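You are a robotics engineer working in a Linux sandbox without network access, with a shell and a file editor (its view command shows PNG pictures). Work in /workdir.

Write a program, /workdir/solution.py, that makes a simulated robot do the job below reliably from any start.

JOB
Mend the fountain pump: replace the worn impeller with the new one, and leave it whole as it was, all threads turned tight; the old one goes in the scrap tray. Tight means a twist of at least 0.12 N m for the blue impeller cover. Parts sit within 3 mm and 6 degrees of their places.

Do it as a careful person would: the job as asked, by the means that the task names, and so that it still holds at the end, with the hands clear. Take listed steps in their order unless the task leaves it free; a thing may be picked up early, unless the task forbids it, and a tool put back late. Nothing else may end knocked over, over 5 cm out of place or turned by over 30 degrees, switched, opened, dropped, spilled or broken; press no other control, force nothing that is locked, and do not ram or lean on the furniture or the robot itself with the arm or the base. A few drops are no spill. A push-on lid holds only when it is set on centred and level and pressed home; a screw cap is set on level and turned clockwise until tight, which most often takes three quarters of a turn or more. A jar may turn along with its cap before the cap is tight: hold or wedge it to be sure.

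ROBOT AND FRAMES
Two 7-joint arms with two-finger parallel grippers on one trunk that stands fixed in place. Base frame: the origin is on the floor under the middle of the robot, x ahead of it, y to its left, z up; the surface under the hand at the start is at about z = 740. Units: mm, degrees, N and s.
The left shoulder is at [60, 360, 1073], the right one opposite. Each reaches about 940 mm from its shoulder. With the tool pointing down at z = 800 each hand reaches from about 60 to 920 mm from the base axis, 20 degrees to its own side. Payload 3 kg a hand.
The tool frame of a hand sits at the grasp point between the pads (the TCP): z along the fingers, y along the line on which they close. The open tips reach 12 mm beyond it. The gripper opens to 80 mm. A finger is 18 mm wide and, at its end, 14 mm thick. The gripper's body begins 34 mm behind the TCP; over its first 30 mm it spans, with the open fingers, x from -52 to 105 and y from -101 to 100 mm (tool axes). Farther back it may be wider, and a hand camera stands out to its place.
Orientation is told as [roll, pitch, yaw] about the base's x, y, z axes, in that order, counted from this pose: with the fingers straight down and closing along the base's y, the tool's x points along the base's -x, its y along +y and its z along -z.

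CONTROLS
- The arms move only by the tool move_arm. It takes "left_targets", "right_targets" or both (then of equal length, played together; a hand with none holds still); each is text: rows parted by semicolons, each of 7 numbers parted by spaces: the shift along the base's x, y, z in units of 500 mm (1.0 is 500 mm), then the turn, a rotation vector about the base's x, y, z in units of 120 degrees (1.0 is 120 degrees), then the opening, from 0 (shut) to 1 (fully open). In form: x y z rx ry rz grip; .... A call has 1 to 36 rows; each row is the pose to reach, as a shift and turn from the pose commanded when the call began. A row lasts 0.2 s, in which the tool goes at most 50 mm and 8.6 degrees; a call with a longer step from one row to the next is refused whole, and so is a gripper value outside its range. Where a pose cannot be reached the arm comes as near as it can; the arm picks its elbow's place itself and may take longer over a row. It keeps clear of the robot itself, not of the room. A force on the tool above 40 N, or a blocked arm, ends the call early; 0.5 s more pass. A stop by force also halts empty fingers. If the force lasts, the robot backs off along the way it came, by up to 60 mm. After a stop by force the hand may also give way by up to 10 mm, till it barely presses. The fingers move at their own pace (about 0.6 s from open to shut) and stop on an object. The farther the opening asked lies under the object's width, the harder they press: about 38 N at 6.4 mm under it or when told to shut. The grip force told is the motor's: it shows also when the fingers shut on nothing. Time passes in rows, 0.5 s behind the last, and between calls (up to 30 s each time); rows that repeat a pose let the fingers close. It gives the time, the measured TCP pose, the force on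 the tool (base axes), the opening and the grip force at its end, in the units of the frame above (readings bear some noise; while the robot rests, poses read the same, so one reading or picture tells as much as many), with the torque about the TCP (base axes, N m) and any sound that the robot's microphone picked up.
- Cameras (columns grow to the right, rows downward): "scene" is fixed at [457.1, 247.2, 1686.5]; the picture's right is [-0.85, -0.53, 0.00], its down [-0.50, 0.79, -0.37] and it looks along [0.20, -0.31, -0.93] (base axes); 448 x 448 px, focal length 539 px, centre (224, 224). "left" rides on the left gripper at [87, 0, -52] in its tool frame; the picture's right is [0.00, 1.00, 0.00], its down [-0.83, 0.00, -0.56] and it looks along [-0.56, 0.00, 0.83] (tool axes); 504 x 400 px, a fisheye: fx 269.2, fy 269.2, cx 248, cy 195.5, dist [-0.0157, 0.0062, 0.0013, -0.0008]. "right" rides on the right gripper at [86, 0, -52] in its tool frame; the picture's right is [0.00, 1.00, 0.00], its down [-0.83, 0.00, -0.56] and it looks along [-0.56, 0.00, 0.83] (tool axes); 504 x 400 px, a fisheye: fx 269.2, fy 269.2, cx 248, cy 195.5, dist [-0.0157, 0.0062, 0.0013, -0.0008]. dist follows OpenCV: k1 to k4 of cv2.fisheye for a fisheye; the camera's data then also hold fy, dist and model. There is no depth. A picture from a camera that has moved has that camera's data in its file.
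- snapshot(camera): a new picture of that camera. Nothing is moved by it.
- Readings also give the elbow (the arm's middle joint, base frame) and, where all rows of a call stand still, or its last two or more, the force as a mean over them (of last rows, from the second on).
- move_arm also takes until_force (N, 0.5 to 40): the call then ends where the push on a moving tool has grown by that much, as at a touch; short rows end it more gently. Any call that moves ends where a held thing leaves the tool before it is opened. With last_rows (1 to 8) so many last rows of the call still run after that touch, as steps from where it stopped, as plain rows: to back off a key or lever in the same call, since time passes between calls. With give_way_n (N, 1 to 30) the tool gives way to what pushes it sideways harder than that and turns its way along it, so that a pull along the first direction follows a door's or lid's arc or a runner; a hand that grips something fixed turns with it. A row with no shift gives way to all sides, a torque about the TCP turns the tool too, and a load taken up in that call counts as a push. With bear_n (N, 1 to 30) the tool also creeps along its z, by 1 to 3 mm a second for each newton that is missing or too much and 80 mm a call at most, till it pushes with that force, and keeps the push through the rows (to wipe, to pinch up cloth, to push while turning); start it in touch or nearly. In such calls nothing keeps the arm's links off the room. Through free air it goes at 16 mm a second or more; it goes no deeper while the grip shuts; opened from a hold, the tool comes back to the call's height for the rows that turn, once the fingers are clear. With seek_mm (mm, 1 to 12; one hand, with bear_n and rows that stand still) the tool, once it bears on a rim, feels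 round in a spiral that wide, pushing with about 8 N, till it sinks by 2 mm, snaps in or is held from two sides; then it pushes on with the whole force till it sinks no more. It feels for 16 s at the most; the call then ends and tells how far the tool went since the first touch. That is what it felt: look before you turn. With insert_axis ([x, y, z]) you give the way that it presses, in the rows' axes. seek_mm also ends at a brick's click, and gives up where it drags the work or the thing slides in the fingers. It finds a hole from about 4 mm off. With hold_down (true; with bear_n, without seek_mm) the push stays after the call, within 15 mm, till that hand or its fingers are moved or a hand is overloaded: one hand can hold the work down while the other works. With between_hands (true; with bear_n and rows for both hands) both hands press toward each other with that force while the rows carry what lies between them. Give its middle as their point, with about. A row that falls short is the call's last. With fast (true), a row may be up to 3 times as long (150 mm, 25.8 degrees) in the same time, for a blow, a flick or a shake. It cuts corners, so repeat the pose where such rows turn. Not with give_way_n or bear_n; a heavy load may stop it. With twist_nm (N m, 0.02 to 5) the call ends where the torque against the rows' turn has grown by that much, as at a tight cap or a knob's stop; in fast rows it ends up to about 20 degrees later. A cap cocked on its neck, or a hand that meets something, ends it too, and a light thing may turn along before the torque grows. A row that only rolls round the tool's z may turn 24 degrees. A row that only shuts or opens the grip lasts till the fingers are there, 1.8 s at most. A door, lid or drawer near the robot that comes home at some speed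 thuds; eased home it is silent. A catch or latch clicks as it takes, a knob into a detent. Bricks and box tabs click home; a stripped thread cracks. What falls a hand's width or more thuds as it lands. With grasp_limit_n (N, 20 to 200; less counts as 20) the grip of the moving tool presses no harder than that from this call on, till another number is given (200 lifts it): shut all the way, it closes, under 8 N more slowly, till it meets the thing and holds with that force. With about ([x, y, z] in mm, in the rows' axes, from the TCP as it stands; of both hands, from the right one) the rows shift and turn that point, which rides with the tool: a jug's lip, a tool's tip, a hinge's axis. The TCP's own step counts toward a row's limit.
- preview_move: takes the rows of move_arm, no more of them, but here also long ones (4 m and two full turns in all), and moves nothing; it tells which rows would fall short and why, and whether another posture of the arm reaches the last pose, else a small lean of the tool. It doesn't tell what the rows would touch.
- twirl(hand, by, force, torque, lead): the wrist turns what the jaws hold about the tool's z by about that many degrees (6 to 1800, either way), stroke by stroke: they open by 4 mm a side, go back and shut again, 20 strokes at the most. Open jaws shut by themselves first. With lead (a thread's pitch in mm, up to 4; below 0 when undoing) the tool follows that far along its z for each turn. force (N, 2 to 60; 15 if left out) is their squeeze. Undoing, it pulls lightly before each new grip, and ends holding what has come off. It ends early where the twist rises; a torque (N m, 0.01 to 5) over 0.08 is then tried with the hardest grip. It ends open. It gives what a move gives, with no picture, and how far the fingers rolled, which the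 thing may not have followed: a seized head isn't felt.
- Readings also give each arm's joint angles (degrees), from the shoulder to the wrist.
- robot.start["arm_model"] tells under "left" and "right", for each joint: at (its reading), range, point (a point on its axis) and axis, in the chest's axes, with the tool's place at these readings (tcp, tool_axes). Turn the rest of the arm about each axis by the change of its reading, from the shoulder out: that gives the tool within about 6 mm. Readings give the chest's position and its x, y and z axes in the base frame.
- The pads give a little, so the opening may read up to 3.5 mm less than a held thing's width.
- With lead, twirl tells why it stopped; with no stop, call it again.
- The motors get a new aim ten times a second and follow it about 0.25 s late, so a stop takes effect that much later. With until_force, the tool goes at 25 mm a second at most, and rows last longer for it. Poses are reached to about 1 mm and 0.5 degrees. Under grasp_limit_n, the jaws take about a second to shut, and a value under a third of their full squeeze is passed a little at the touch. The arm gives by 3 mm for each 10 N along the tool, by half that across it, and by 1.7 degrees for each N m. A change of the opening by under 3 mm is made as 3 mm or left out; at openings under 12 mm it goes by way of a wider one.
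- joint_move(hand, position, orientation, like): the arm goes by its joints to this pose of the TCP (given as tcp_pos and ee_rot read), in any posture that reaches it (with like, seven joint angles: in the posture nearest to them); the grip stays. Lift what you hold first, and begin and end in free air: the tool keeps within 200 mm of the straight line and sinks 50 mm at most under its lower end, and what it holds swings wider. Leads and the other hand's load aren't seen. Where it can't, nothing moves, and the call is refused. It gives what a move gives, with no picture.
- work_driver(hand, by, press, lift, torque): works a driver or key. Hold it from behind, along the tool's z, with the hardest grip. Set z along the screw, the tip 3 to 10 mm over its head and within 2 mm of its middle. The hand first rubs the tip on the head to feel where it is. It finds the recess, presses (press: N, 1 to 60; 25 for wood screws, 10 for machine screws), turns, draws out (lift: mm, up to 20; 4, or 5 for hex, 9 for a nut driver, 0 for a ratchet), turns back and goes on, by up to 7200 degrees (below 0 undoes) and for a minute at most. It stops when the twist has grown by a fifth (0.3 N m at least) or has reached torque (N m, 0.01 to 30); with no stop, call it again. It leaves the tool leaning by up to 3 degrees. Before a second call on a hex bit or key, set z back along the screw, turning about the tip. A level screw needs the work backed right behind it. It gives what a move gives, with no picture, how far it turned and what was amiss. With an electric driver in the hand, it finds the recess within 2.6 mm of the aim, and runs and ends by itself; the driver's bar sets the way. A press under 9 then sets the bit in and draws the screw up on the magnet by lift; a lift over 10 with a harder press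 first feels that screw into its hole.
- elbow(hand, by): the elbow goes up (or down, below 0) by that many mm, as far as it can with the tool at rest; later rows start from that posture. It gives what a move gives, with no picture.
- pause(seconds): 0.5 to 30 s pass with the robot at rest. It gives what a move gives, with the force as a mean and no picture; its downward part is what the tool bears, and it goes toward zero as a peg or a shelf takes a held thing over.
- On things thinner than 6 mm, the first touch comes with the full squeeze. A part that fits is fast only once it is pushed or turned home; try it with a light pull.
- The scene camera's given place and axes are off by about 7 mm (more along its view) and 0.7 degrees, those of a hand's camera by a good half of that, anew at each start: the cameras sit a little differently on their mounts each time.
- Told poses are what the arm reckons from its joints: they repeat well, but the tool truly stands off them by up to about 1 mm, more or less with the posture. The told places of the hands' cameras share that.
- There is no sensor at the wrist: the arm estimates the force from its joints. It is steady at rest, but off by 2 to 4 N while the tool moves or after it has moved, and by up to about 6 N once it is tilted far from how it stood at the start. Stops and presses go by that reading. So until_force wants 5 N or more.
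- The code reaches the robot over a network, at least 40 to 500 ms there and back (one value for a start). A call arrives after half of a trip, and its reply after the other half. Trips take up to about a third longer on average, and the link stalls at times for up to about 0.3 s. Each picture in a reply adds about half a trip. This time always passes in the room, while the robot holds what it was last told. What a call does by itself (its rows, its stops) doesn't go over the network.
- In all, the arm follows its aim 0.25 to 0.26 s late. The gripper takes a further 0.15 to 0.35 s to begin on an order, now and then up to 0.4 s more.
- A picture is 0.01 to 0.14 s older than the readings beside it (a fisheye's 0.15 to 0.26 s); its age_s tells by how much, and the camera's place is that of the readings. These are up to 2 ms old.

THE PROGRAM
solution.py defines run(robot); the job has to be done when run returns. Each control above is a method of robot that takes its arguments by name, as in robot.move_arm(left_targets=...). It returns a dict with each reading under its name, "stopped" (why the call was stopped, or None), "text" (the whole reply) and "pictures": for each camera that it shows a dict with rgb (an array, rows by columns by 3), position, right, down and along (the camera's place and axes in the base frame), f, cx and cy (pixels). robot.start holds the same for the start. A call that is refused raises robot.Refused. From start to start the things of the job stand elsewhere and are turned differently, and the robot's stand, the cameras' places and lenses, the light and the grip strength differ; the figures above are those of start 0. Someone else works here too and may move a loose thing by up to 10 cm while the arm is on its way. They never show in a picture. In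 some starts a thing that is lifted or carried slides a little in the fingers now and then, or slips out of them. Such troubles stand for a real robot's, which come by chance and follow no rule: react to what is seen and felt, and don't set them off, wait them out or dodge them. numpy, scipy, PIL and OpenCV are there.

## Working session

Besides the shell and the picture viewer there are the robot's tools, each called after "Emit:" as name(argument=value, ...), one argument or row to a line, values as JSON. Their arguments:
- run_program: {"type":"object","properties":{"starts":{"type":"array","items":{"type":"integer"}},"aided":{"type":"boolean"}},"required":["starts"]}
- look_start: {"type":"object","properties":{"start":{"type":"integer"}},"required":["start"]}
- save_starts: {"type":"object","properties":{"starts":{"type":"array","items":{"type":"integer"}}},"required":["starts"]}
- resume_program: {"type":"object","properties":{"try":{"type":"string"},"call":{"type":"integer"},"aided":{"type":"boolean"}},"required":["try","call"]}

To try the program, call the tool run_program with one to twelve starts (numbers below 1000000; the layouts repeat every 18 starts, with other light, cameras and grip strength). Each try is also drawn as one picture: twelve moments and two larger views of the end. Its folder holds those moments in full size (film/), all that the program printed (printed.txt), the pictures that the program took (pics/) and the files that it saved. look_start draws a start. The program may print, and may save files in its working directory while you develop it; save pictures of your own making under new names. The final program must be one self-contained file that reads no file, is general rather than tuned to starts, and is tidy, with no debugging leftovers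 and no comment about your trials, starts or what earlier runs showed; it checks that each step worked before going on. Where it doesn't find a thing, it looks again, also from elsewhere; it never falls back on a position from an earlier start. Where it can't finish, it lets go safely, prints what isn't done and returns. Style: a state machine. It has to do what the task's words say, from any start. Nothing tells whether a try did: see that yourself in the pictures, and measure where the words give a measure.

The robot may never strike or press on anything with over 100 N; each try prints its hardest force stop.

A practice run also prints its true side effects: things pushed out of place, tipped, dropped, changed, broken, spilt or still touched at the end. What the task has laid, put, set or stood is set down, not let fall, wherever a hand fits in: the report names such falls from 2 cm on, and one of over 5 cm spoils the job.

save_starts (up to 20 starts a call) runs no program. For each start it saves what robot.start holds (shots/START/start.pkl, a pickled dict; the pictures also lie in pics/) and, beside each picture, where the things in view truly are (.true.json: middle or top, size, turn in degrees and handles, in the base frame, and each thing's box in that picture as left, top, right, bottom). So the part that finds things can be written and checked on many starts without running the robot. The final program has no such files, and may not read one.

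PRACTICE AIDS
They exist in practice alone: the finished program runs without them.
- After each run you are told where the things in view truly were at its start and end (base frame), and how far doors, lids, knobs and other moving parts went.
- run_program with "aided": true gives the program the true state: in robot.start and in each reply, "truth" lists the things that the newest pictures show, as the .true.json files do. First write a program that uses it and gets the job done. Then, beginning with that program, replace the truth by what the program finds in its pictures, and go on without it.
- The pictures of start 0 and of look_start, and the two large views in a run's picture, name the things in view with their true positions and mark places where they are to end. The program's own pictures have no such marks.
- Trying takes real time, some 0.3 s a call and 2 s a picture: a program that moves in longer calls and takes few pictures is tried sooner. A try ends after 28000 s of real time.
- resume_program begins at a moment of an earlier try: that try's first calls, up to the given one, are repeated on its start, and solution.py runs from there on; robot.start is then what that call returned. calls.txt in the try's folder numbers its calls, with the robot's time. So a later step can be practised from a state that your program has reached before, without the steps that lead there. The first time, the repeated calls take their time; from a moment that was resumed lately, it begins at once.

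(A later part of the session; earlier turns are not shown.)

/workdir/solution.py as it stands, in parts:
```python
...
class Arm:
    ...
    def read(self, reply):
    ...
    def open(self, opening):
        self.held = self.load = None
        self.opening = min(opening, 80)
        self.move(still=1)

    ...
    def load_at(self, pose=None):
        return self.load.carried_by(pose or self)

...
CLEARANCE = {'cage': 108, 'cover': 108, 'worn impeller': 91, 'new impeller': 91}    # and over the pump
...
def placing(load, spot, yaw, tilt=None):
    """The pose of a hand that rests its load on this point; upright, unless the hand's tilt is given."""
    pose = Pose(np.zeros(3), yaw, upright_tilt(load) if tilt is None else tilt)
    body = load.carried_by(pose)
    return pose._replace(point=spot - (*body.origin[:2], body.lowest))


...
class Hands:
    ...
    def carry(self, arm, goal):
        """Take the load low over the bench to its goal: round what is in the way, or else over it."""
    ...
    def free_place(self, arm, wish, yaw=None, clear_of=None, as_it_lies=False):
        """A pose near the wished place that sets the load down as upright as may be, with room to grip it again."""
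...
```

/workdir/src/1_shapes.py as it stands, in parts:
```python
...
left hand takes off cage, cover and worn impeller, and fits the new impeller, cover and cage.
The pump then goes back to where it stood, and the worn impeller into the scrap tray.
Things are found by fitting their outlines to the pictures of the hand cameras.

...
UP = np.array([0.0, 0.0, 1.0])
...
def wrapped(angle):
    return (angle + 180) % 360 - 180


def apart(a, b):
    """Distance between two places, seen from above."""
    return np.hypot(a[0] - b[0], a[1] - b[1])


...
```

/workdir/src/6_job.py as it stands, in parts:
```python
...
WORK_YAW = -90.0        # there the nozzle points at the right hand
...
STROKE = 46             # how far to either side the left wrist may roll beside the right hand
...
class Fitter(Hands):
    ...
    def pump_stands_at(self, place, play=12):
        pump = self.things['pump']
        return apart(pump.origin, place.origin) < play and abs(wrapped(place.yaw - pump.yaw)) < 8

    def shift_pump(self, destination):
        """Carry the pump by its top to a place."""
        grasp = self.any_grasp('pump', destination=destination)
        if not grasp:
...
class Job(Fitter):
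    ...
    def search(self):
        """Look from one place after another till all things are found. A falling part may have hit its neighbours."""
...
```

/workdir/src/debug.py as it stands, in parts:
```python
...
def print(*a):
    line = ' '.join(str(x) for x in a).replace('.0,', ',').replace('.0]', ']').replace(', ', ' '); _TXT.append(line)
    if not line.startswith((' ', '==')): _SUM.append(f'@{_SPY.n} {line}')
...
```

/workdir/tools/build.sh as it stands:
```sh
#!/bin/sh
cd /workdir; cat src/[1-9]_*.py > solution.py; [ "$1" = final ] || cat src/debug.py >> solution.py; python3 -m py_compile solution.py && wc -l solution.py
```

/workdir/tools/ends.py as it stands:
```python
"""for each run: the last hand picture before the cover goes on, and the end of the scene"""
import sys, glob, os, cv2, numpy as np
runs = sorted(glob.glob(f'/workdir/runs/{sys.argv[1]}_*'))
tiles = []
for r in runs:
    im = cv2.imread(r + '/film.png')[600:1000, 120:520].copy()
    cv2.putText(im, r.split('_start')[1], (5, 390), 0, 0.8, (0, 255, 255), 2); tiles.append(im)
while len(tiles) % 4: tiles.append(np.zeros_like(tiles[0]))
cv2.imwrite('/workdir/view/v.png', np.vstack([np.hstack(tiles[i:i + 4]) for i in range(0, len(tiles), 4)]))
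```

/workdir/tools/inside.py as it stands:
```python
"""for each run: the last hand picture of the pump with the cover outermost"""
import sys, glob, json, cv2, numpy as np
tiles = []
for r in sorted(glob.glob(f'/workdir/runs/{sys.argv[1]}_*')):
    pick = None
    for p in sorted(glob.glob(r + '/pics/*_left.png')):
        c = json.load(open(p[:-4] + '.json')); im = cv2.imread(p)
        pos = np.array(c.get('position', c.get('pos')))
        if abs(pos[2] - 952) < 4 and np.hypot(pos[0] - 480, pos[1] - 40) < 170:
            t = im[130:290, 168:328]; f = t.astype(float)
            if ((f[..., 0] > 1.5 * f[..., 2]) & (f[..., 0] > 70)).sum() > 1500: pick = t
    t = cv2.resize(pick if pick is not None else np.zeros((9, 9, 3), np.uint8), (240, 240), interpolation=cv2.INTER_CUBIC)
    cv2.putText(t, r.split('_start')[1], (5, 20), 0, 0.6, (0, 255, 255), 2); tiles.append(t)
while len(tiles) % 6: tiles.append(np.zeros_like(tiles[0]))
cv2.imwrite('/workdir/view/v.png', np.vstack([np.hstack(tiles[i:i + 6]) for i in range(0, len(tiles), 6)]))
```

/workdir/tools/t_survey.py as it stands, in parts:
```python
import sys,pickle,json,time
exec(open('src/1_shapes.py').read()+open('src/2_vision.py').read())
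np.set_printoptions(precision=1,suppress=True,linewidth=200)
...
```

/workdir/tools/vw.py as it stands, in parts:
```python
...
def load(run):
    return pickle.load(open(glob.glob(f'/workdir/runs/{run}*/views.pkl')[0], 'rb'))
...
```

View /workdir/view/ends45.png

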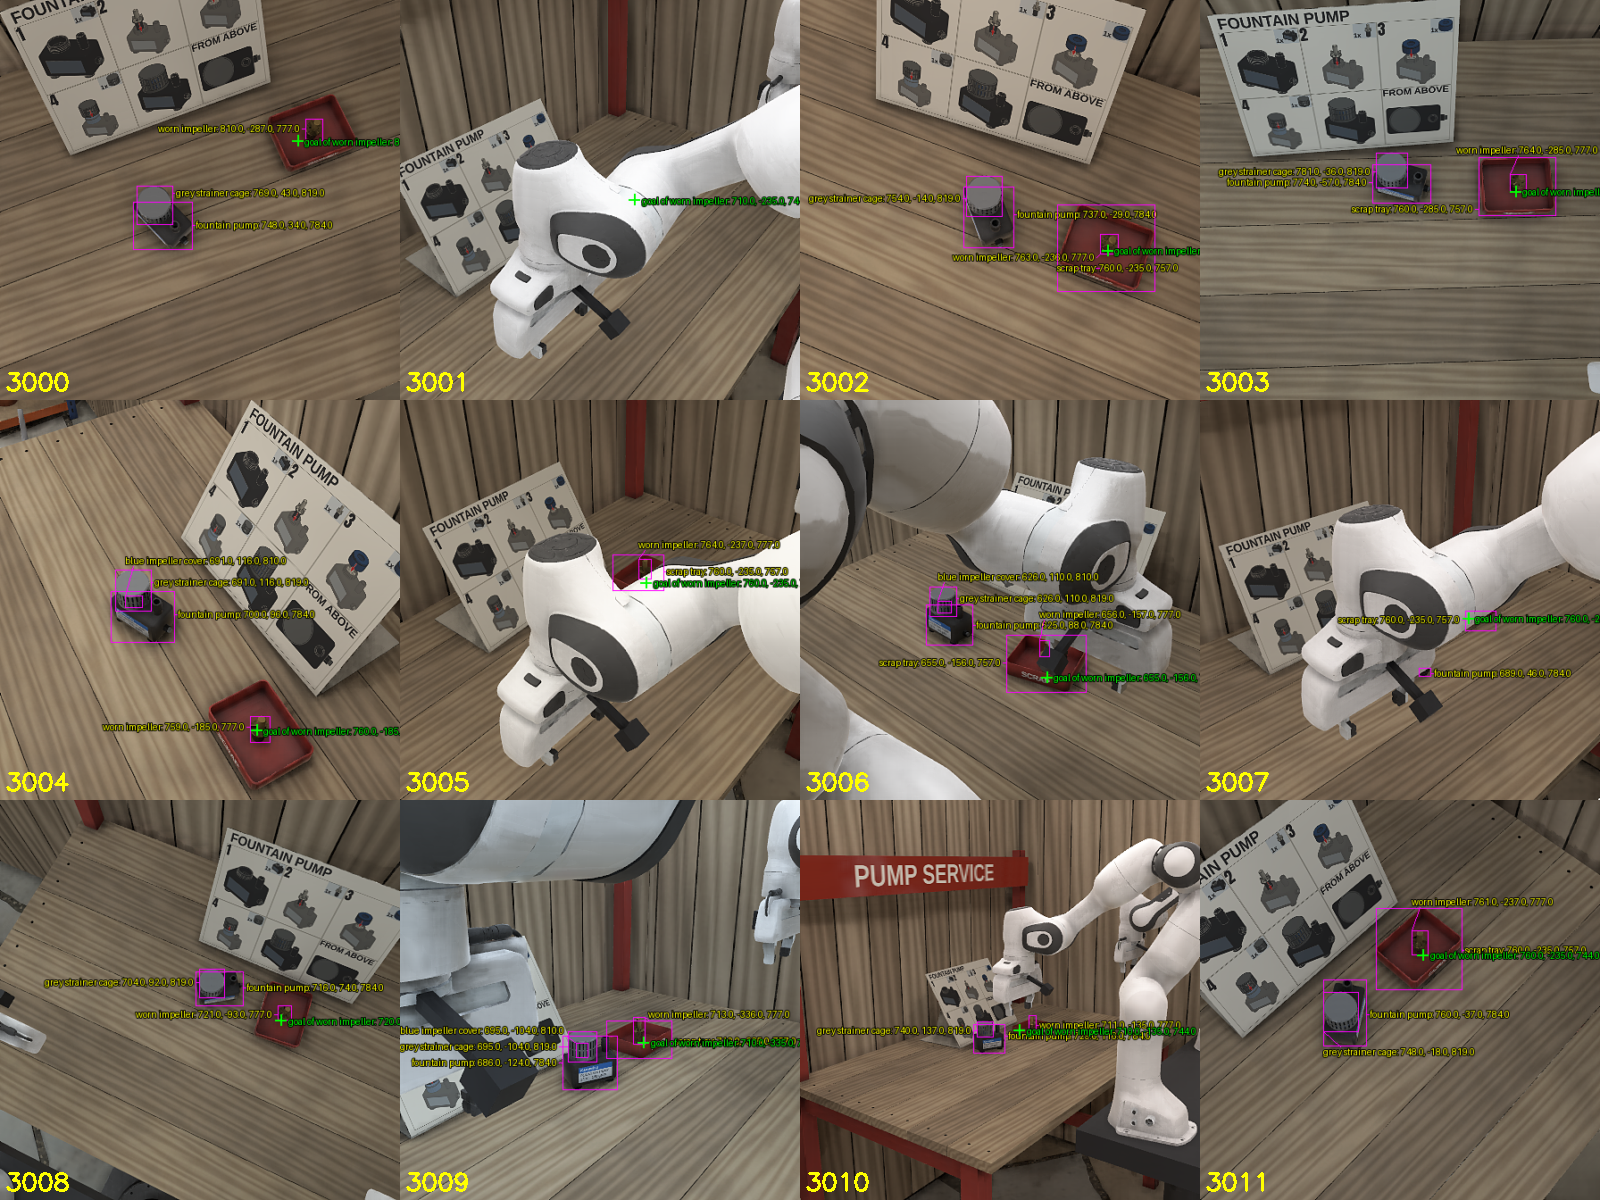

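View /workdir/view/inside45.png

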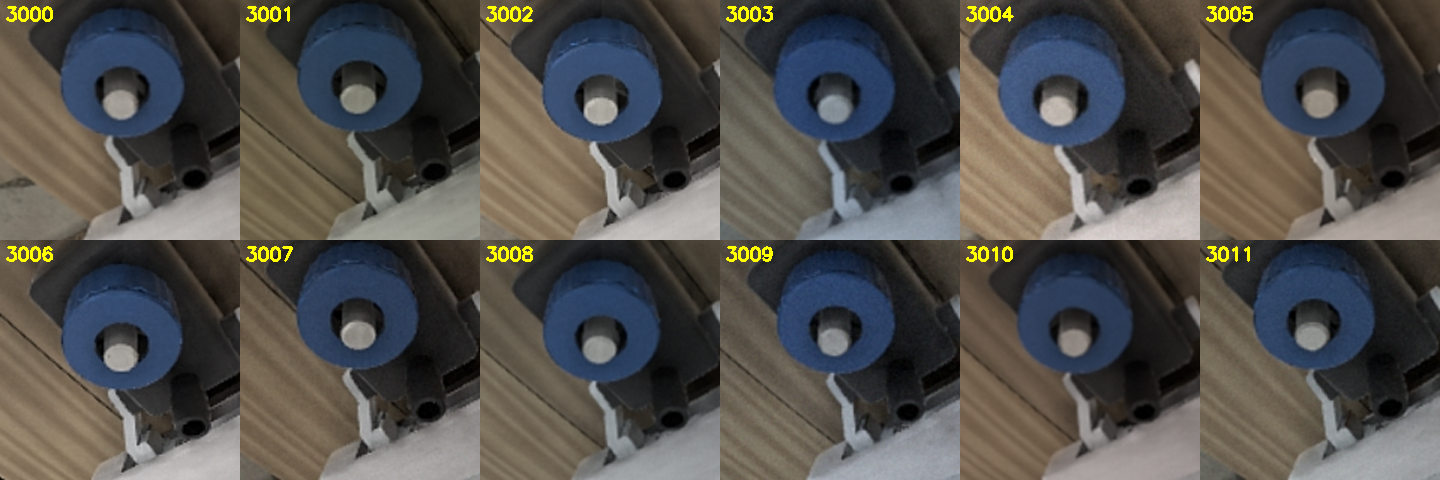

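```bash
cd /workdir; head -c 1500 runs/045_start3004/calls.txt; echo; grep -c . runs/045_start3004/calls.txt; grep -n -i "twist" runs/045_start3004/calls.txt | cut -c1-260 | head -20
```

```text
1 1.6 s move_arm
2 2.9 s pause
3 3.1 s snapshot
4 5.1 s move_arm
5 6.3 s pause
6 6.5 s snapshot
7 8.5 s move_arm
8 11.4 s move_arm
9 12.6 s pause
10 12.8 s snapshot
11 15.8 s move_arm
12 18.0 s move_arm
13 19.2 s pause
14 19.4 s snapshot
15 24.5 s move_arm
16 24.7 s preview_move
17 28.0 s move_arm
18 29.8 s move_arm
19 31.0 s pause
20 31.2 s snapshot
21 32.4 s move_arm
22 35.3 s move_arm
23 36.5 s pause
24 36.7 s snapshot
25 38.8 s move_arm
26 41.0 s move_arm
27 42.1 s move_arm
28 44.4 s move_arm
29 46.6 s move_arm
30 48.8 s move_arm
31 51.0 s move_arm
32 53.1 s move_arm
33 55.4 s move_arm
34 58.0 s move_arm
35 59.3 s move_arm
36 60.5 s move_arm
37 61.8 s move_arm
38 63.3 s move_arm
39 64.8 s move_arm
40 66.1 s pause
41 66.3 s snapshot
42 67.6 s move_arm
43 69.9 s move_arm
44 73.8 s move_arm
45 76.6 s move_arm
46 77.8 s pause
47 78.0 s snapshot
48 82.4 s move_arm
49 84.6 s move_arm
50 86.9 s move_arm
51 88.1 s pause
52 88.3 s snapshot
53 91.4 s move_arm
54 92.6 s pause
55 92.8 s snapshot
56 95.0 s move_arm
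57 97.4 s move_arm
58 99.7 s move_arm
59 101.9 s move_arm
60 103.2 s move_arm
61 104.5 s move_arm
62 105.8 s move_arm
63 107.1 s move_arm
64 108.4 s move_arm
65 109.7 s move_arm
66 111.7 s move_arm
67 114.0 s move_arm
68 115.5 s move_arm
69 116.4 s move_arm
70 116.6 s preview_move
71 120.9 s move_arm
72 123.0 s move_arm
73 125.7 s move_arm
74 127.0 s move_arm
75 128.1 s move_arm
76 129.7 s move_arm
77 131.1 s pause
78 131.3 s snapshot
79 133.0 s move_arm
80 134.7 s move_arm
377
```

```bash
cd /workdir
python3 - <<'E'
p='src/6_job.py'; s=open(p).read()
old="""        pump = self.things['pump']
        if apart(arm.point, pump.origin) > 150:
            self.carry(arm, self.free_place(arm, pump.origin[:2] + (20, 105), WORK_YAW))
        as_it_was = wrapped(arm.pose.yaw - arm.load_at().yaw) if name == 'cage' else 0
        above = placing(arm.load, pump.origin + CLEARANCE[name] * UP, WORK_YAW + np.clip(as_it_was, -STROKE, STROKE))
"""
new="""        pump, yaw = self.things['pump'], WORK_YAW
        if name == 'cage':      # it goes back unturned, to sit as it did
            yaw = np.clip(arm.pose.yaw, WORK_YAW - STROKE, WORK_YAW + STROKE)
        if apart(arm.point, pump.origin) > 150:
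            self.carry(arm, self.free_place(arm, pump.origin[:2] + (20, 105), yaw))
        above = placing(arm.load, pump.origin + CLEARANCE[name] * UP, yaw)
"""
assert old in s; open(p,'w').write(s.replace(old,new))
p='src/1_shapes.py'; s=open(p).read()
old="The pump then goes back to where it stood, and the worn impeller into the scrap tray.\n"
new="The worn impeller then goes into the scrap tray, and the pump back to where it stood.\n"
assert old in s; open(p,'w').write(s.replace(old,new))
E
tools/build.sh final; awk 'length>120' solution.py | wc -l
grep -h -E "^  (pick|put) cage" runs/040_*/log.txt runs/043_*/log.txt | cut -c1-110 | head -50
python3 - <<'E'
import ast, re, collections
src=open('/workdir/solution.py').read(); t=ast.parse(src)
names=[n.name for n in ast.walk(t) if isinstance(n,(ast.FunctionDef,ast.ClassDef))]
names+=[a.asname or a.name for n in ast.walk(t) if isinstance(n,(ast.Import,ast.ImportFrom)) for a in n.names]
names+=[x.id for n in t.body if isinstance(n,ast.Assign) for x in n.targets if isinstance(x,ast.Name)]
print('used once only:',[n for n in set(names) if len(re.findall(r'\b'+re.escape(n)+r'\b',src))<2])
print([l for l in src.splitlines() if re.search(r'\bopen\([\'"]|truth|pickle|debug|TEST|trial run|start \d',l)])
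E
```

```text
1693 solution.py
0
  put cage [459.2 291.4 768.1] yaw -90 tilt -0
  pick cage left [458.8 293.1 768. ] yaw -60 tilt 0 body yaw -90 tilt 0
  pick cage left [470.7 180.9 768. ] yaw -60 tilt 0 body yaw -5 tilt 0
  pick cage left [459.5 101.4 770.4] yaw -75 tilt -20 body yaw 2 tilt 0
  pick cage left [460.  194.2 768. ] yaw -60 tilt 0 body yaw 3 tilt 0
  put cage [458.2 291.  768.1] yaw -90 tilt -0
  pick cage left [457.1 292.3 768. ] yaw -60 tilt 0 body yaw -90 tilt 0
  put cage [459.  291.4 768. ] yaw -90 tilt 0
  pick cage left [459.4 292.1 768. ] yaw -60 tilt 0 body yaw -90 tilt 0
  put cage [458.8 291.4 768. ] yaw -90 tilt 0
  pick cage left [458.4 291.7 768. ] yaw -60 tilt 0 body yaw -90 tilt 0
  put cage [459.2 291.5 768.1] yaw -90 tilt 0
  pick cage left [458.5 291.9 768. ] yaw -60 tilt 0 body yaw -90 tilt 0
  pick cage left [471.6 173.6 768. ] yaw -60 tilt 0 body yaw 1 tilt 0
  put cage [458.6 290.9 768.1] yaw -90 tilt -0
  pick cage left [457.7 290.9 768. ] yaw -60 tilt 0 body yaw -90 tilt 0
  pick cage left [472.1 180.8 770.7] yaw -60 tilt -25 body yaw -1 tilt 180
  put cage [464.9 296.6 770.7] yaw -120 tilt 60
  pick cage left [480.3 350.  770.7] yaw -60 tilt -25 body yaw -2 tilt 180
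  put cage [465.2 297.1 771.2] yaw -120 tilt 60
  pick cage left [472.8 308.1 769. ] yaw 60 tilt 60 body yaw 60 tilt 90
  put cage [459.6 287.4 770.4] yaw 60 tilt -30
  pick cage left [458.3 287.5 768. ] yaw -60 tilt 0 body yaw 60 tilt 0
  put cage [459.3 284.9 768.1] yaw -90 tilt -0
  pick cage left [459.3 284.7 768. ] yaw -60 tilt 0 body yaw -90 tilt 0
  pick cage left [478.6 237.7 768. ] yaw -60 tilt 0 body yaw -2 tilt 0
  pick cage left [464.6 143.1 768. ] yaw -45 tilt 0 body yaw 84 tilt 0
  put cage [415.3 165.  768.2] yaw -60 tilt -0
  pick cage left [414.6 166.4 768. ] yaw -60 tilt 0 body yaw 69 tilt 0
  pick cage left [444.9 109.  768. ] yaw -60 tilt 0 body yaw 14 tilt 0
  put cage [459.  286.3 768. ] yaw -90 tilt 0
  pick cage left [458.  287.2 768. ] yaw -60 tilt 0 body yaw -90 tilt 0
  pick cage left [473.3 113.5 770.4] yaw -45 tilt -20 body yaw -2 tilt 0
  put cage [458.7 285.8 770.5] yaw -60 tilt -20
  pick cage left [457.8 286.1 768. ] yaw -60 tilt 0 body yaw -17 tilt 0
  put cage [458.9 291.5 768.1] yaw -90 tilt -0
  pick cage left [457.6 292.1 768. ] yaw -60 tilt 0 body yaw -90 tilt 0
  pick cage left [501.5 198.1 770.7] yaw -60 tilt -25 body yaw 6 tilt 180
  put cage [465.7 296.1 771.6] yaw -120 tilt 60
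  pick cage left [469.  300.3 769. ] yaw 45 tilt 60 body yaw 60 tilt 90
  put cage [460.  285.8 771.3] yaw 60 tilt -30
  pick cage left [458.7 287.4 768. ] yaw -60 tilt 0 body yaw 60 tilt 0
  pick cage left [475.4 118.9 768. ] yaw -90 tilt 0 body yaw -5 tilt 0
  put cage [456.2 288.8 768.1] yaw -90 tilt 0
  pick cage left [455.9 288.7 768. ] yaw -60 tilt 0 body yaw -90 tilt 0
  pick cage left [394.9 336.4 768. ] yaw -60 tilt 0 body yaw -6 tilt 0
  put cage [458.7 292.7 768. ] yaw -90 tilt -0
used once only: ['run']
[]
```

Emit:
run_program(
  starts=[3012,3013,3014,3015,3016,3017,3018,3019,3020,3021,3022,3023],
)

```text
start 3012: the program ran to its end; ended at 606 s after 387 calls; force stops 0; side effects: none; picture: runs/046_start3012/film.png
truly, at the start (base frame, mm): fountain pump middle [663.0, 135.0, 784.0], turned -139.0 degrees; new impeller middle [761.0, 177.0, 773.0], turned 80.0 degrees; blue impeller cover middle [680.0, 149.0, 810.0], turned -139.0 degrees; grey strainer cage middle [680.0, 149.0, 819.0], turned -139.0 degrees; scrap tray top [710.0, -235.0, 744.0], turned -90.0 degrees; scrap tray middle [710.0, -235.0, 757.0], turned -90.0 degrees; leaflet middle [939.0, -24.0, 873.0], turned -90.0 degrees
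truly, at the end (base frame, mm): fountain pump middle [662.0, 137.0, 784.0], turned -142.0 degrees; blue impeller cover middle [680.0, 151.0, 810.0], turned -174.0 degrees; grey strainer cage middle [680.0, 151.0, 819.0], turned -139.0 degrees; worn impeller middle [713.0, -235.0, 777.0], turned -88.0 degrees; scrap tray top [710.0, -235.0, 744.0], turned -90.0 degrees; scrap tray middle [710.0, -235.0, 757.0], turned -90.0 degrees
put_on_cage: the cage does not rest where or how it was believed to
The pump is mended.

start 3013: the program ran to its end; ended at 715 s after 423 calls; force stops 0; side effects: none; picture: runs/046_start3013/film.png
truly, at the start (base frame, mm): fountain pump middle [720.0, -85.0, 784.0], turned -32.0 degrees; new impeller middle [727.0, 58.0, 773.0], turned 85.0 degrees; blue impeller cover middle [701.0, -74.0, 810.0], turned -32.0 degrees; grey strainer cage middle [701.0, -74.0, 819.0], turned -32.0 degrees; scrap tray top [760.0, -335.0, 744.0], turned -90.0 degrees; scrap tray middle [760.0, -335.0, 757.0], turned -90.0 degrees
truly, at the end (base frame, mm): fountain pump middle [720.0, -83.0, 784.0], turned -31.0 degrees; blue impeller cover middle [700.0, -72.0, 810.0], turned 39.0 degrees; grey strainer cage middle [700.0, -72.0, 819.0], turned -71.0 degrees; worn impeller middle [760.0, -336.0, 777.0], turned -31.0 degrees; scrap tray top [760.0, -335.0, 744.0], turned -90.0 degrees; scrap tray middle [760.0, -335.0, 757.0], turned -90.0 degrees
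take_off_cover: the cover slipped out of the fingers
put_on_cage: the cage has slid in the fingers
put_on_cage: the cage does not rest where or how it was believed to
The pump is mended.

start 3014: the program ran to its end; ended at 686 s after 394 calls; force stops 0; side effects: none; picture: runs/046_start3014/film.png
truly, at the start (base frame, mm): fountain pump middle [690.0, 62.0, 784.0], turned -109.0 degrees; new impeller middle [631.0, 187.0, 773.0], turned 148.0 degrees; blue impeller cover middle [697.0, 84.0, 810.0], turned -109.0 degrees; grey strainer cage middle [697.0, 84.0, 819.0], turned -109.0 degrees; scrap tray top [710.0, -135.0, 744.0], turned -90.0 degrees; scrap tray middle [710.0, -135.0, 757.0], turned -90.0 degrees
truly, at the end (base frame, mm): fountain pump middle [690.0, 64.0, 784.0], turned -110.0 degrees; blue impeller cover middle [698.0, 85.0, 810.0], turned -112.0 degrees; grey strainer cage middle [698.0, 85.0, 819.0], turned -114.0 degrees; worn impeller middle [710.0, -135.0, 777.0], turned -119.0 degrees; scrap tray top [710.0, -135.0, 744.0], turned -90.0 degrees
scrap_worn: the worn impeller has slid in the fingers
The pump is mended.

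start 3015: the program ran to its end; ended at 625 s after 369 calls; force stops 0; side effects: none; picture: runs/046_start3015/film.png
truly, at the start (base frame, mm): fountain pump middle [563.0, 57.0, 784.0], turned -141.0 degrees; new impeller middle [680.0, 62.0, 773.0], turned -120.0 degrees; blue impeller cover middle [580.0, 71.0, 810.0], turned -141.0 degrees; grey strainer cage middle [580.0, 71.0, 819.0], turned -141.0 degrees; scrap tray top [710.0, -185.0, 744.0], turned -90.0 degrees; scrap tray middle [710.0, -185.0, 757.0], turned -90.0 degrees; leaflet middle [895.0, 35.0, 873.0], turned -89.0 degrees
truly, at the end (base frame, mm): fountain pump middle [562.0, 57.0, 784.0], turned -143.0 degrees; blue impeller cover middle [580.0, 71.0, 810.0], turned -174.0 degrees; grey strainer cage middle [580.0, 71.0, 819.0], turned -143.0 degrees; worn impeller middle [709.0, -188.0, 777.0], turned -92.0 degrees; scrap tray top [710.0, -185.0, 744.0], turned -90.0 degrees; scrap tray middle [710.0, -185.0, 757.0], turned -90.0 degrees
The pump is mended.

start 3016: the program ran to its end; ended at 617 s after 370 calls; force stops 0; side effects: none; picture: runs/046_start3016/film.png
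truly, at the start (base frame, mm): fountain pump middle [584.0, 68.0, 784.0], turned -120.0 degrees; new impeller middle [699.0, 59.0, 773.0], turned 147.0 degrees; blue impeller cover middle [595.0, 87.0, 810.0], turned -120.0 degrees; grey strainer cage middle [595.0, 87.0, 819.0], turned -120.0 degrees; scrap tray top [710.0, -235.0, 744.0], turned -90.0 degrees; scrap tray middle [710.0, -235.0, 757.0], turned -90.0 degrees
truly, at the end (base frame, mm): fountain pump middle [583.0, 69.0, 784.0], turned -122.0 degrees; blue impeller cover middle [595.0, 88.0, 810.0], turned -154.0 degrees; grey strainer cage middle [595.0, 88.0, 819.0], turned -120.0 degrees; worn impeller middle [713.0, -238.0, 777.0], turned -90.0 degrees; scrap tray top [710.0, -235.0, 744.0], turned -90.0 degrees; scrap tray middle [710.0, -235.0, 757.0], turned -90.0 degrees
The pump is mended.

start 3017: the program ran to its end; ended at 697 s after 398 calls; force stops 0; side effects: none; picture: runs/046_start3017/film.png
truly, at the start (base frame, mm): fountain pump middle [754.0, 199.0, 784.0], turned -38.0 degrees; new impeller middle [742.0, 86.0, 773.0], turned 19.0 degrees; blue impeller cover middle [736.0, 213.0, 810.0], turned -38.0 degrees; grey strainer cage middle [736.0, 213.0, 819.0], turned -38.0 degrees; scrap tray top [760.0, -185.0, 744.0], turned -90.0 degrees; scrap tray middle [760.0, -185.0, 757.0], turned -90.0 degrees; leaflet middle [972.0, 34.0, 873.0], turned -96.0 degrees
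truly, at the end (base frame, mm): fountain pump middle [752.0, 202.0, 784.0], turned -37.0 degrees; blue impeller cover middle [734.0, 215.0, 810.0], turned -49.0 degrees; grey strainer cage middle [734.0, 215.0, 819.0], turned -34.0 degrees; worn impeller middle [761.0, -183.0, 777.0], turned -89.0 degrees; scrap tray top [760.0, -185.0, 744.0], turned -90.0 degrees
put_on_cover: the cover does not rest where or how it was believed to
The pump is mended.

start 3018: the program ran to its end; ended at 725 s after 405 calls; force stops 0; side effects: none; picture: runs/046_start3018/film.png
truly, at the start (base frame, mm): fountain pump middle [748.0, 36.0, 784.0], turned -157.0 degrees; new impeller middle [850.0, -5.0, 773.0], turned -173.0 degrees; blue impeller cover middle [769.0, 44.0, 810.0], turned -157.0 degrees; grey strainer cage middle [769.0, 44.0, 819.0], turned -157.0 degrees; scrap tray top [810.0, -285.0, 744.0], turned -90.0 degrees; scrap tray middle [810.0, -285.0, 757.0], turned -90.0 degrees
truly, at the end (base frame, mm): fountain pump middle [749.0, 35.0, 784.0], turned -159.0 degrees; blue impeller cover middle [770.0, 43.0, 810.0], turned 168.0 degrees; grey strainer cage middle [770.0, 43.0, 819.0], turned -155.0 degrees; worn impeller middle [811.0, -288.0, 777.0], turned -88.0 degrees; scrap tray top [810.0, -285.0, 744.0], turned -90.0 degrees
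The pump is mended.

start 3019: the program ran to its end; ended at 565 s after 360 calls; force stops 0; side effects: none; picture: runs/046_start3019/film.png
truly, at the start (base frame, mm): fountain pump middle [664.0, -14.0, 784.0], turned -89.0 degrees; new impeller middle [651.0, 80.0, 773.0], turned -51.0 degrees; blue impeller cover middle [663.0, 8.0, 810.0], turned -89.0 degrees; grey strainer cage middle [663.0, 8.0, 819.0], turned -89.0 degrees; scrap tray top [710.0, -235.0, 744.0], turned -90.0 degrees; leaflet middle [890.0, 75.0, 873.0], turned -93.0 degrees; scrap tray middle [710.0, -235.0, 757.0], turned -90.0 degrees
truly, at the end (base frame, mm): fountain pump middle [664.0, -13.0, 784.0], turned -90.0 degrees; blue impeller cover middle [664.0, 10.0, 810.0], turned -123.0 degrees; grey strainer cage middle [664.0, 10.0, 819.0], turned -87.0 degrees; worn impeller middle [713.0, -238.0, 777.0], turned -89.0 degrees; scrap tray top [710.0, -235.0, 744.0], turned -90.0 degrees; scrap tray middle [710.0, -235.0, 757.0], turned -90.0 degrees
The pump is mended.

start 3020: the program ran to its end; ended at 678 s after 394 calls; force stops 0; side effects: none; picture: runs/046_start3020/film.png
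truly, at the start (base frame, mm): fountain pump middle [738.0, -28.0, 784.0], turned -137.0 degrees; new impeller middle [815.0, 110.0, 773.0], turned 79.0 degrees; blue impeller cover middle [754.0, -13.0, 810.0], turned -137.0 degrees; grey strainer cage middle [754.0, -13.0, 819.0], turned -137.0 degrees; scrap tray top [760.0, -235.0, 744.0], turned -90.0 degrees; scrap tray middle [760.0, -235.0, 757.0], turned -90.0 degrees
truly, at the end (base frame, mm): fountain pump middle [738.0, -28.0, 784.0], turned -139.0 degrees; blue impeller cover middle [755.0, -13.0, 810.0], turned -171.0 degrees; grey strainer cage middle [755.0, -13.0, 819.0], turned -138.0 degrees; worn impeller middle [758.0, -239.0, 777.0], turned -90.0 degrees; scrap tray top [760.0, -235.0, 744.0], turned -90.0 degrees; scrap tray middle [760.0, -235.0, 757.0], turned -90.0 degrees
The pump is mended.

start 3021: the program ran to its end; ended at 656 s after 407 calls; force stops 0; side effects: none; picture: runs/046_start3021/film.png
truly, at the start (base frame, mm): fountain pump middle [773.0, -59.0, 784.0], turned -109.0 degrees; new impeller middle [803.0, 52.0, 773.0], turned -12.0 degrees; blue impeller cover middle [780.0, -38.0, 810.0], turned -109.0 degrees; grey strainer cage middle [780.0, -38.0, 819.0], turned -109.0 degrees; scrap tray top [760.0, -285.0, 744.0], turned -90.0 degrees; scrap tray middle [760.0, -285.0, 757.0], turned -90.0 degrees; leaflet middle [952.0, 48.0, 873.0], turned -87.0 degrees
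truly, at the end (base frame, mm): fountain pump middle [773.0, -58.0, 784.0], turned -107.0 degrees; blue impeller cover middle [780.0, -36.0, 810.0], turned -137.0 degrees; grey strainer cage middle [780.0, -36.0, 819.0], turned -104.0 degrees; worn impeller middle [760.0, -284.0, 777.0], turned -92.0 degrees; scrap tray top [760.0, -285.0, 744.0], turned -90.0 degrees; scrap tray middle [760.0, -285.0, 757.0], turned -90.0 degrees
put_in_new: the new impeller does not rest where or how it was believed to
put_in_new: the new impeller does not rest where or how it was believed to
The pump is mended.

start 3022: the program ran to its end; ended at 666 s after 374 calls; force stops 0; side effects: none; picture: runs/046_start3022/film.png
truly, at the start (base frame, mm): fountain pump middle [701.0, 92.0, 784.0], turned -64.0 degrees; new impeller middle [734.0, 215.0, 773.0], turned -167.0 degrees; blue impeller cover middle [691.0, 112.0, 810.0], turned -64.0 degrees; grey strainer cage middle [691.0, 112.0, 819.0], turned -64.0 degrees; scrap tray top [760.0, -185.0, 744.0], turned -90.0 degrees; scrap tray middle [760.0, -185.0, 757.0], turned -90.0 degrees
truly, at the end (base frame, mm): fountain pump middle [701.0, 93.0, 784.0], turned -65.0 degrees; blue impeller cover middle [692.0, 113.0, 810.0], turned -98.0 degrees; grey strainer cage middle [692.0, 113.0, 819.0], turned -62.0 degrees; worn impeller middle [761.0, -185.0, 777.0], turned -91.0 degrees; scrap tray top [760.0, -185.0, 744.0], turned -90.0 degrees
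The pump is mended.

start 3023: the program ran to its end; ended at 649 s after 389 calls; force stops 0; side effects: none; picture: runs/046_start3023/film.png
truly, at the start (base frame, mm): fountain pump middle [769.0, -44.0, 784.0], turned -65.0 degrees; new impeller middle [710.0, 160.0, 773.0], turned 151.0 degrees; blue impeller cover middle [759.0, -24.0, 810.0], turned -65.0 degrees; grey strainer cage middle [759.0, -24.0, 819.0], turned -65.0 degrees; scrap tray top [760.0, -235.0, 744.0], turned -90.0 degrees; scrap tray middle [760.0, -235.0, 757.0], turned -90.0 degrees
truly, at the end (base frame, mm): fountain pump middle [768.0, -43.0, 784.0], turned -65.0 degrees; blue impeller cover middle [758.0, -22.0, 810.0], turned -97.0 degrees; grey strainer cage middle [758.0, -22.0, 819.0], turned -63.0 degrees; worn impeller middle [760.0, -235.0, 777.0], turned -120.0 degrees; scrap tray top [760.0, -235.0, 744.0], turned -90.0 degrees; scrap tray middle [760.0, -235.0, 757.0], turned -90.0 degrees
return_pump: the left hand did not get to its pose
The pump is mended.
```

```bash
cd /workdir; cp solution.py bak/final_046.py; cp -r src bak/src_046
python3 tools/ends.py 046; cp view/v.png view/ends46.png; python3 tools/inside.py 046; cp view/v.png view/inside46.png
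cat > tools/looks.py <<'E'
"""the hand's pose at each picture of a run"""
import sys, glob, json, numpy as np
for p in sorted(glob.glob(f'/workdir/runs/{sys.argv[1]}/pics/*.json')):
    if 'true' in p or 'scene' in p: continue
    c = json.load(open(p)); r, d, a = (np.array(c[k]) for k in ('right', 'down', 'along'))
    x = -0.83 * d - 0.56 * a; z = -0.56 * d + 0.83 * a
    tcp = np.array(c.get('position', c.get('pos'))) - 87 * x + 52 * z
    print(p.split('/')[-1][:-5], tcp.round().astype(int), round((np.degrees(np.arctan2(r[1], r[0])) - 90 + 180) % 360 - 180), end=' | ')
print()
E
python3 tools/looks.py 046_start3014; echo; python3 tools/looks.py 046_start3016; echo; python3 tools/looks.py 046_start3023
```

```text
000_left [ 561  270 1110] 0 | 000_right [ 510 -120 1041] 0 | 003_left [441 280 960] 0 | 007_right [ 441 -280  959] 0 | 012_left [ 561  130 1031] 0 | 018_right [ 561 -130 1030] 0 | 026_left [697  81 892] -75 | 030_left [697  82 848] -75 | 049_left [481  39 891] -56 | 057_right [479 -17 845] -90 | 064_left [481  42 900] -50 | 068_left [480  41 900] -130 | 091_left [459 291 847] -90 | 098_left [479  41 900] -50 | 102_left [478  40 900] -130 | 147_left [425 159 821] -30 | 151_left [480  40 900] -50 | 155_left [479  39 900] -130 | 172_left [589 139 865] -120 | 177_left [479  39 900] -50 | 181_left [479  39 900] -130 | 185_left [628 184 865] -90 | 189_left [630 187 822] -90 | 200_left [498 169 891] -150 | 213_left [480  39 900] -50 | 217_left [478  39 900] -130 | 221_left [479  38 900] -50 | 224_left [479  38 900] -130 | 229_left [424 159 822] -60 | 232_left [424 160 779] -60 | 238_left [425 160 864] -60 | 250_left [479  38 900] -50 | 254_left [478  38 900] -130 | 297_left [480  37 900] -50 | 300_left [479  37 900] -130 | 304_left [480  37 900] -50 | 307_left [479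  37 900] -130 | 311_left [459 280 833] -60 | 315_left [459 281 790] -60 | 323_left [499 191 876] -60 | 337_left [480  37 900] -50 | 340_left [479  37 901] -130 | 352_right [588 137 864] -1 | 356_right [588 138 821] -1 | 368_right [ 574 -132  851] 0 | 377_right [ 572 -129  863] 0 | 383_right [ 573 -129  865] 0 | 386_right [ 574 -129  822] 0 | 395_right [ 575 -134  852] 0 | 398_right [ 710 -134  852] 0 | 405_right [ 710 -134  869] 0 | 414_left [480  37 891] -45 | 417_left [480  36 848] -45 | 434_left [698  82 892] -62 | 439_right [ 681 -132  899] 0 | 441_right [ 681 -132  899] 0 | 

000_left [ 552  320 1088] 0 | 000_right [ 660 -210 1043] 0 | 003_left [441 280 960] 0 | 007_right [ 441 -280  960] 0 | 012_left [ 560  130 1030] 0 | 017_right [ 560 -131 1030] 0 | 025_left [596  87 891] -90 | 030_left [594  85 848] -90 | 046_left [481  39 891] -60 | 054_right [480 -18 845] -90 | 061_left [480  40 900] -50 | 065_left [479  39 900] -130 | 091_left [459 289 833] -90 | 100_left [480  40 900] -50 | 103_left [478  40 900] -130 | 149_left [424 159 821] -60 | 153_left [480  40 900] -50 | 156_left [479  40 900] -130 | 173_left [589 139 865] -90 | 179_left [479  39 900] -50 | 182_left [478  39 900] -130 | 186_left [700  58 865] -60 | 191_left [698  58 822] -60 | 201_left [498 168 891] -150 | 214_left [479  38 900] -50 | 217_left [478  37 900] -130 | 222_left [479  37 900] -50 | 225_left [478  38 900] -130 | 229_left [425 158 821] -60 | 233_left [425 158 779] -60 | 239_left [426 158 865] -60 | 251_left [480  38 900] -50 | 254_left [478  38 900] -130 | 297_left [480  37 900] -50 | 301_left [479  38 900] -130 | 305_left [481  36 900] -50 | 308_left [480  36 900] -130 | 312_left [461 289 834] -60 | 315_left [460 290 790] -60 | 324_left [501 190 876] -60 | 339_left [481  36 900] -50 | 342_left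 [480  36 901] -130 | 354_right [589 136 865] -1 | 358_right [588 136 822] -1 | 369_right [ 576 -239  851] -1 | 372_right [ 710 -239  851] -1 | 380_right [ 711 -238  868] 0 | 389_left [480  37 891] -30 | 392_left [480  37 848] -30 | 406_left [595  86 892] -59 | 413_right [ 682 -236  899] 0 | 415_right [ 682 -236  899] 0 | 

000_left [ 598  247 1032] 0 | 000_right [ 498 -233 1055] 0 | 003_left [441 280 959] 0 | 007_right [ 441 -280  960] 0 | 012_left [ 560  129 1030] 0 | 017_right [ 561 -131 1031] 0 | 025_left [755 -24 891] -30 | 030_left [760 -25 849] -30 | 051_left [480  39 892] -56 | 059_right [478 -17 845] -90 | 066_left [480  41 900] -50 | 070_left [477  40 900] -130 | 096_left [457 290 833] -90 | 103_left [478  40 900] -50 | 106_left [477  40 900] -130 | 150_left [422 159 822] -60 | 155_left [478  39 900] -50 | 158_left [477  39 901] -130 | 175_left [587 138 865] -120 | 181_left [477  39 900] -50 | 184_left [477  39 900] -130 | 188_left [705 157 865] -60 | 193_left [709 160 822] -60 | 202_left [522 193 890] -30 | 216_left [478  38 900] -50 | 219_left [477  38 900] -130 | 223_left [478  37 900] -50 | 227_left [476  37 900] -130 | 231_left [421 159 821] -60 | 234_left [422 159 778] -60 | 242_left [422 159 864] -60 | 254_left [478  36 900] -50 | 257_left [477  36 900] -130 | 300_left [478  37 900] -50 | 303_left [477  37 900] -130 | 308_left [479  36 900] -50 | 311_left [478  37 900] -130 | 315_left [457 292 833] -60 | 318_left [458 293 791] -60 | 327_left [498 191 876] -60 | 341_left [479  37 900] -50 | 345_left [477  36 900] -130 | 356_right [588 141 866] 0 | 360_right [586 140 822] 0 | 370_right [ 624 -233  852] 0 | 373_right [ 758 -233  852] 0 | 380_right [ 759 -235  869] 0 | 388_left [478  35 892] -90 | 391_left [477  36 850] -90 | 401_left [513  27 908] -87 | 406_left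 [508  33 892] -90 | 410_left [509  33 850] -90 | 427_left [758 -24 893] -60 | 433_right [ 730 -234  899] 0 | 435_right [ 730 -234  899] 0 | 
```

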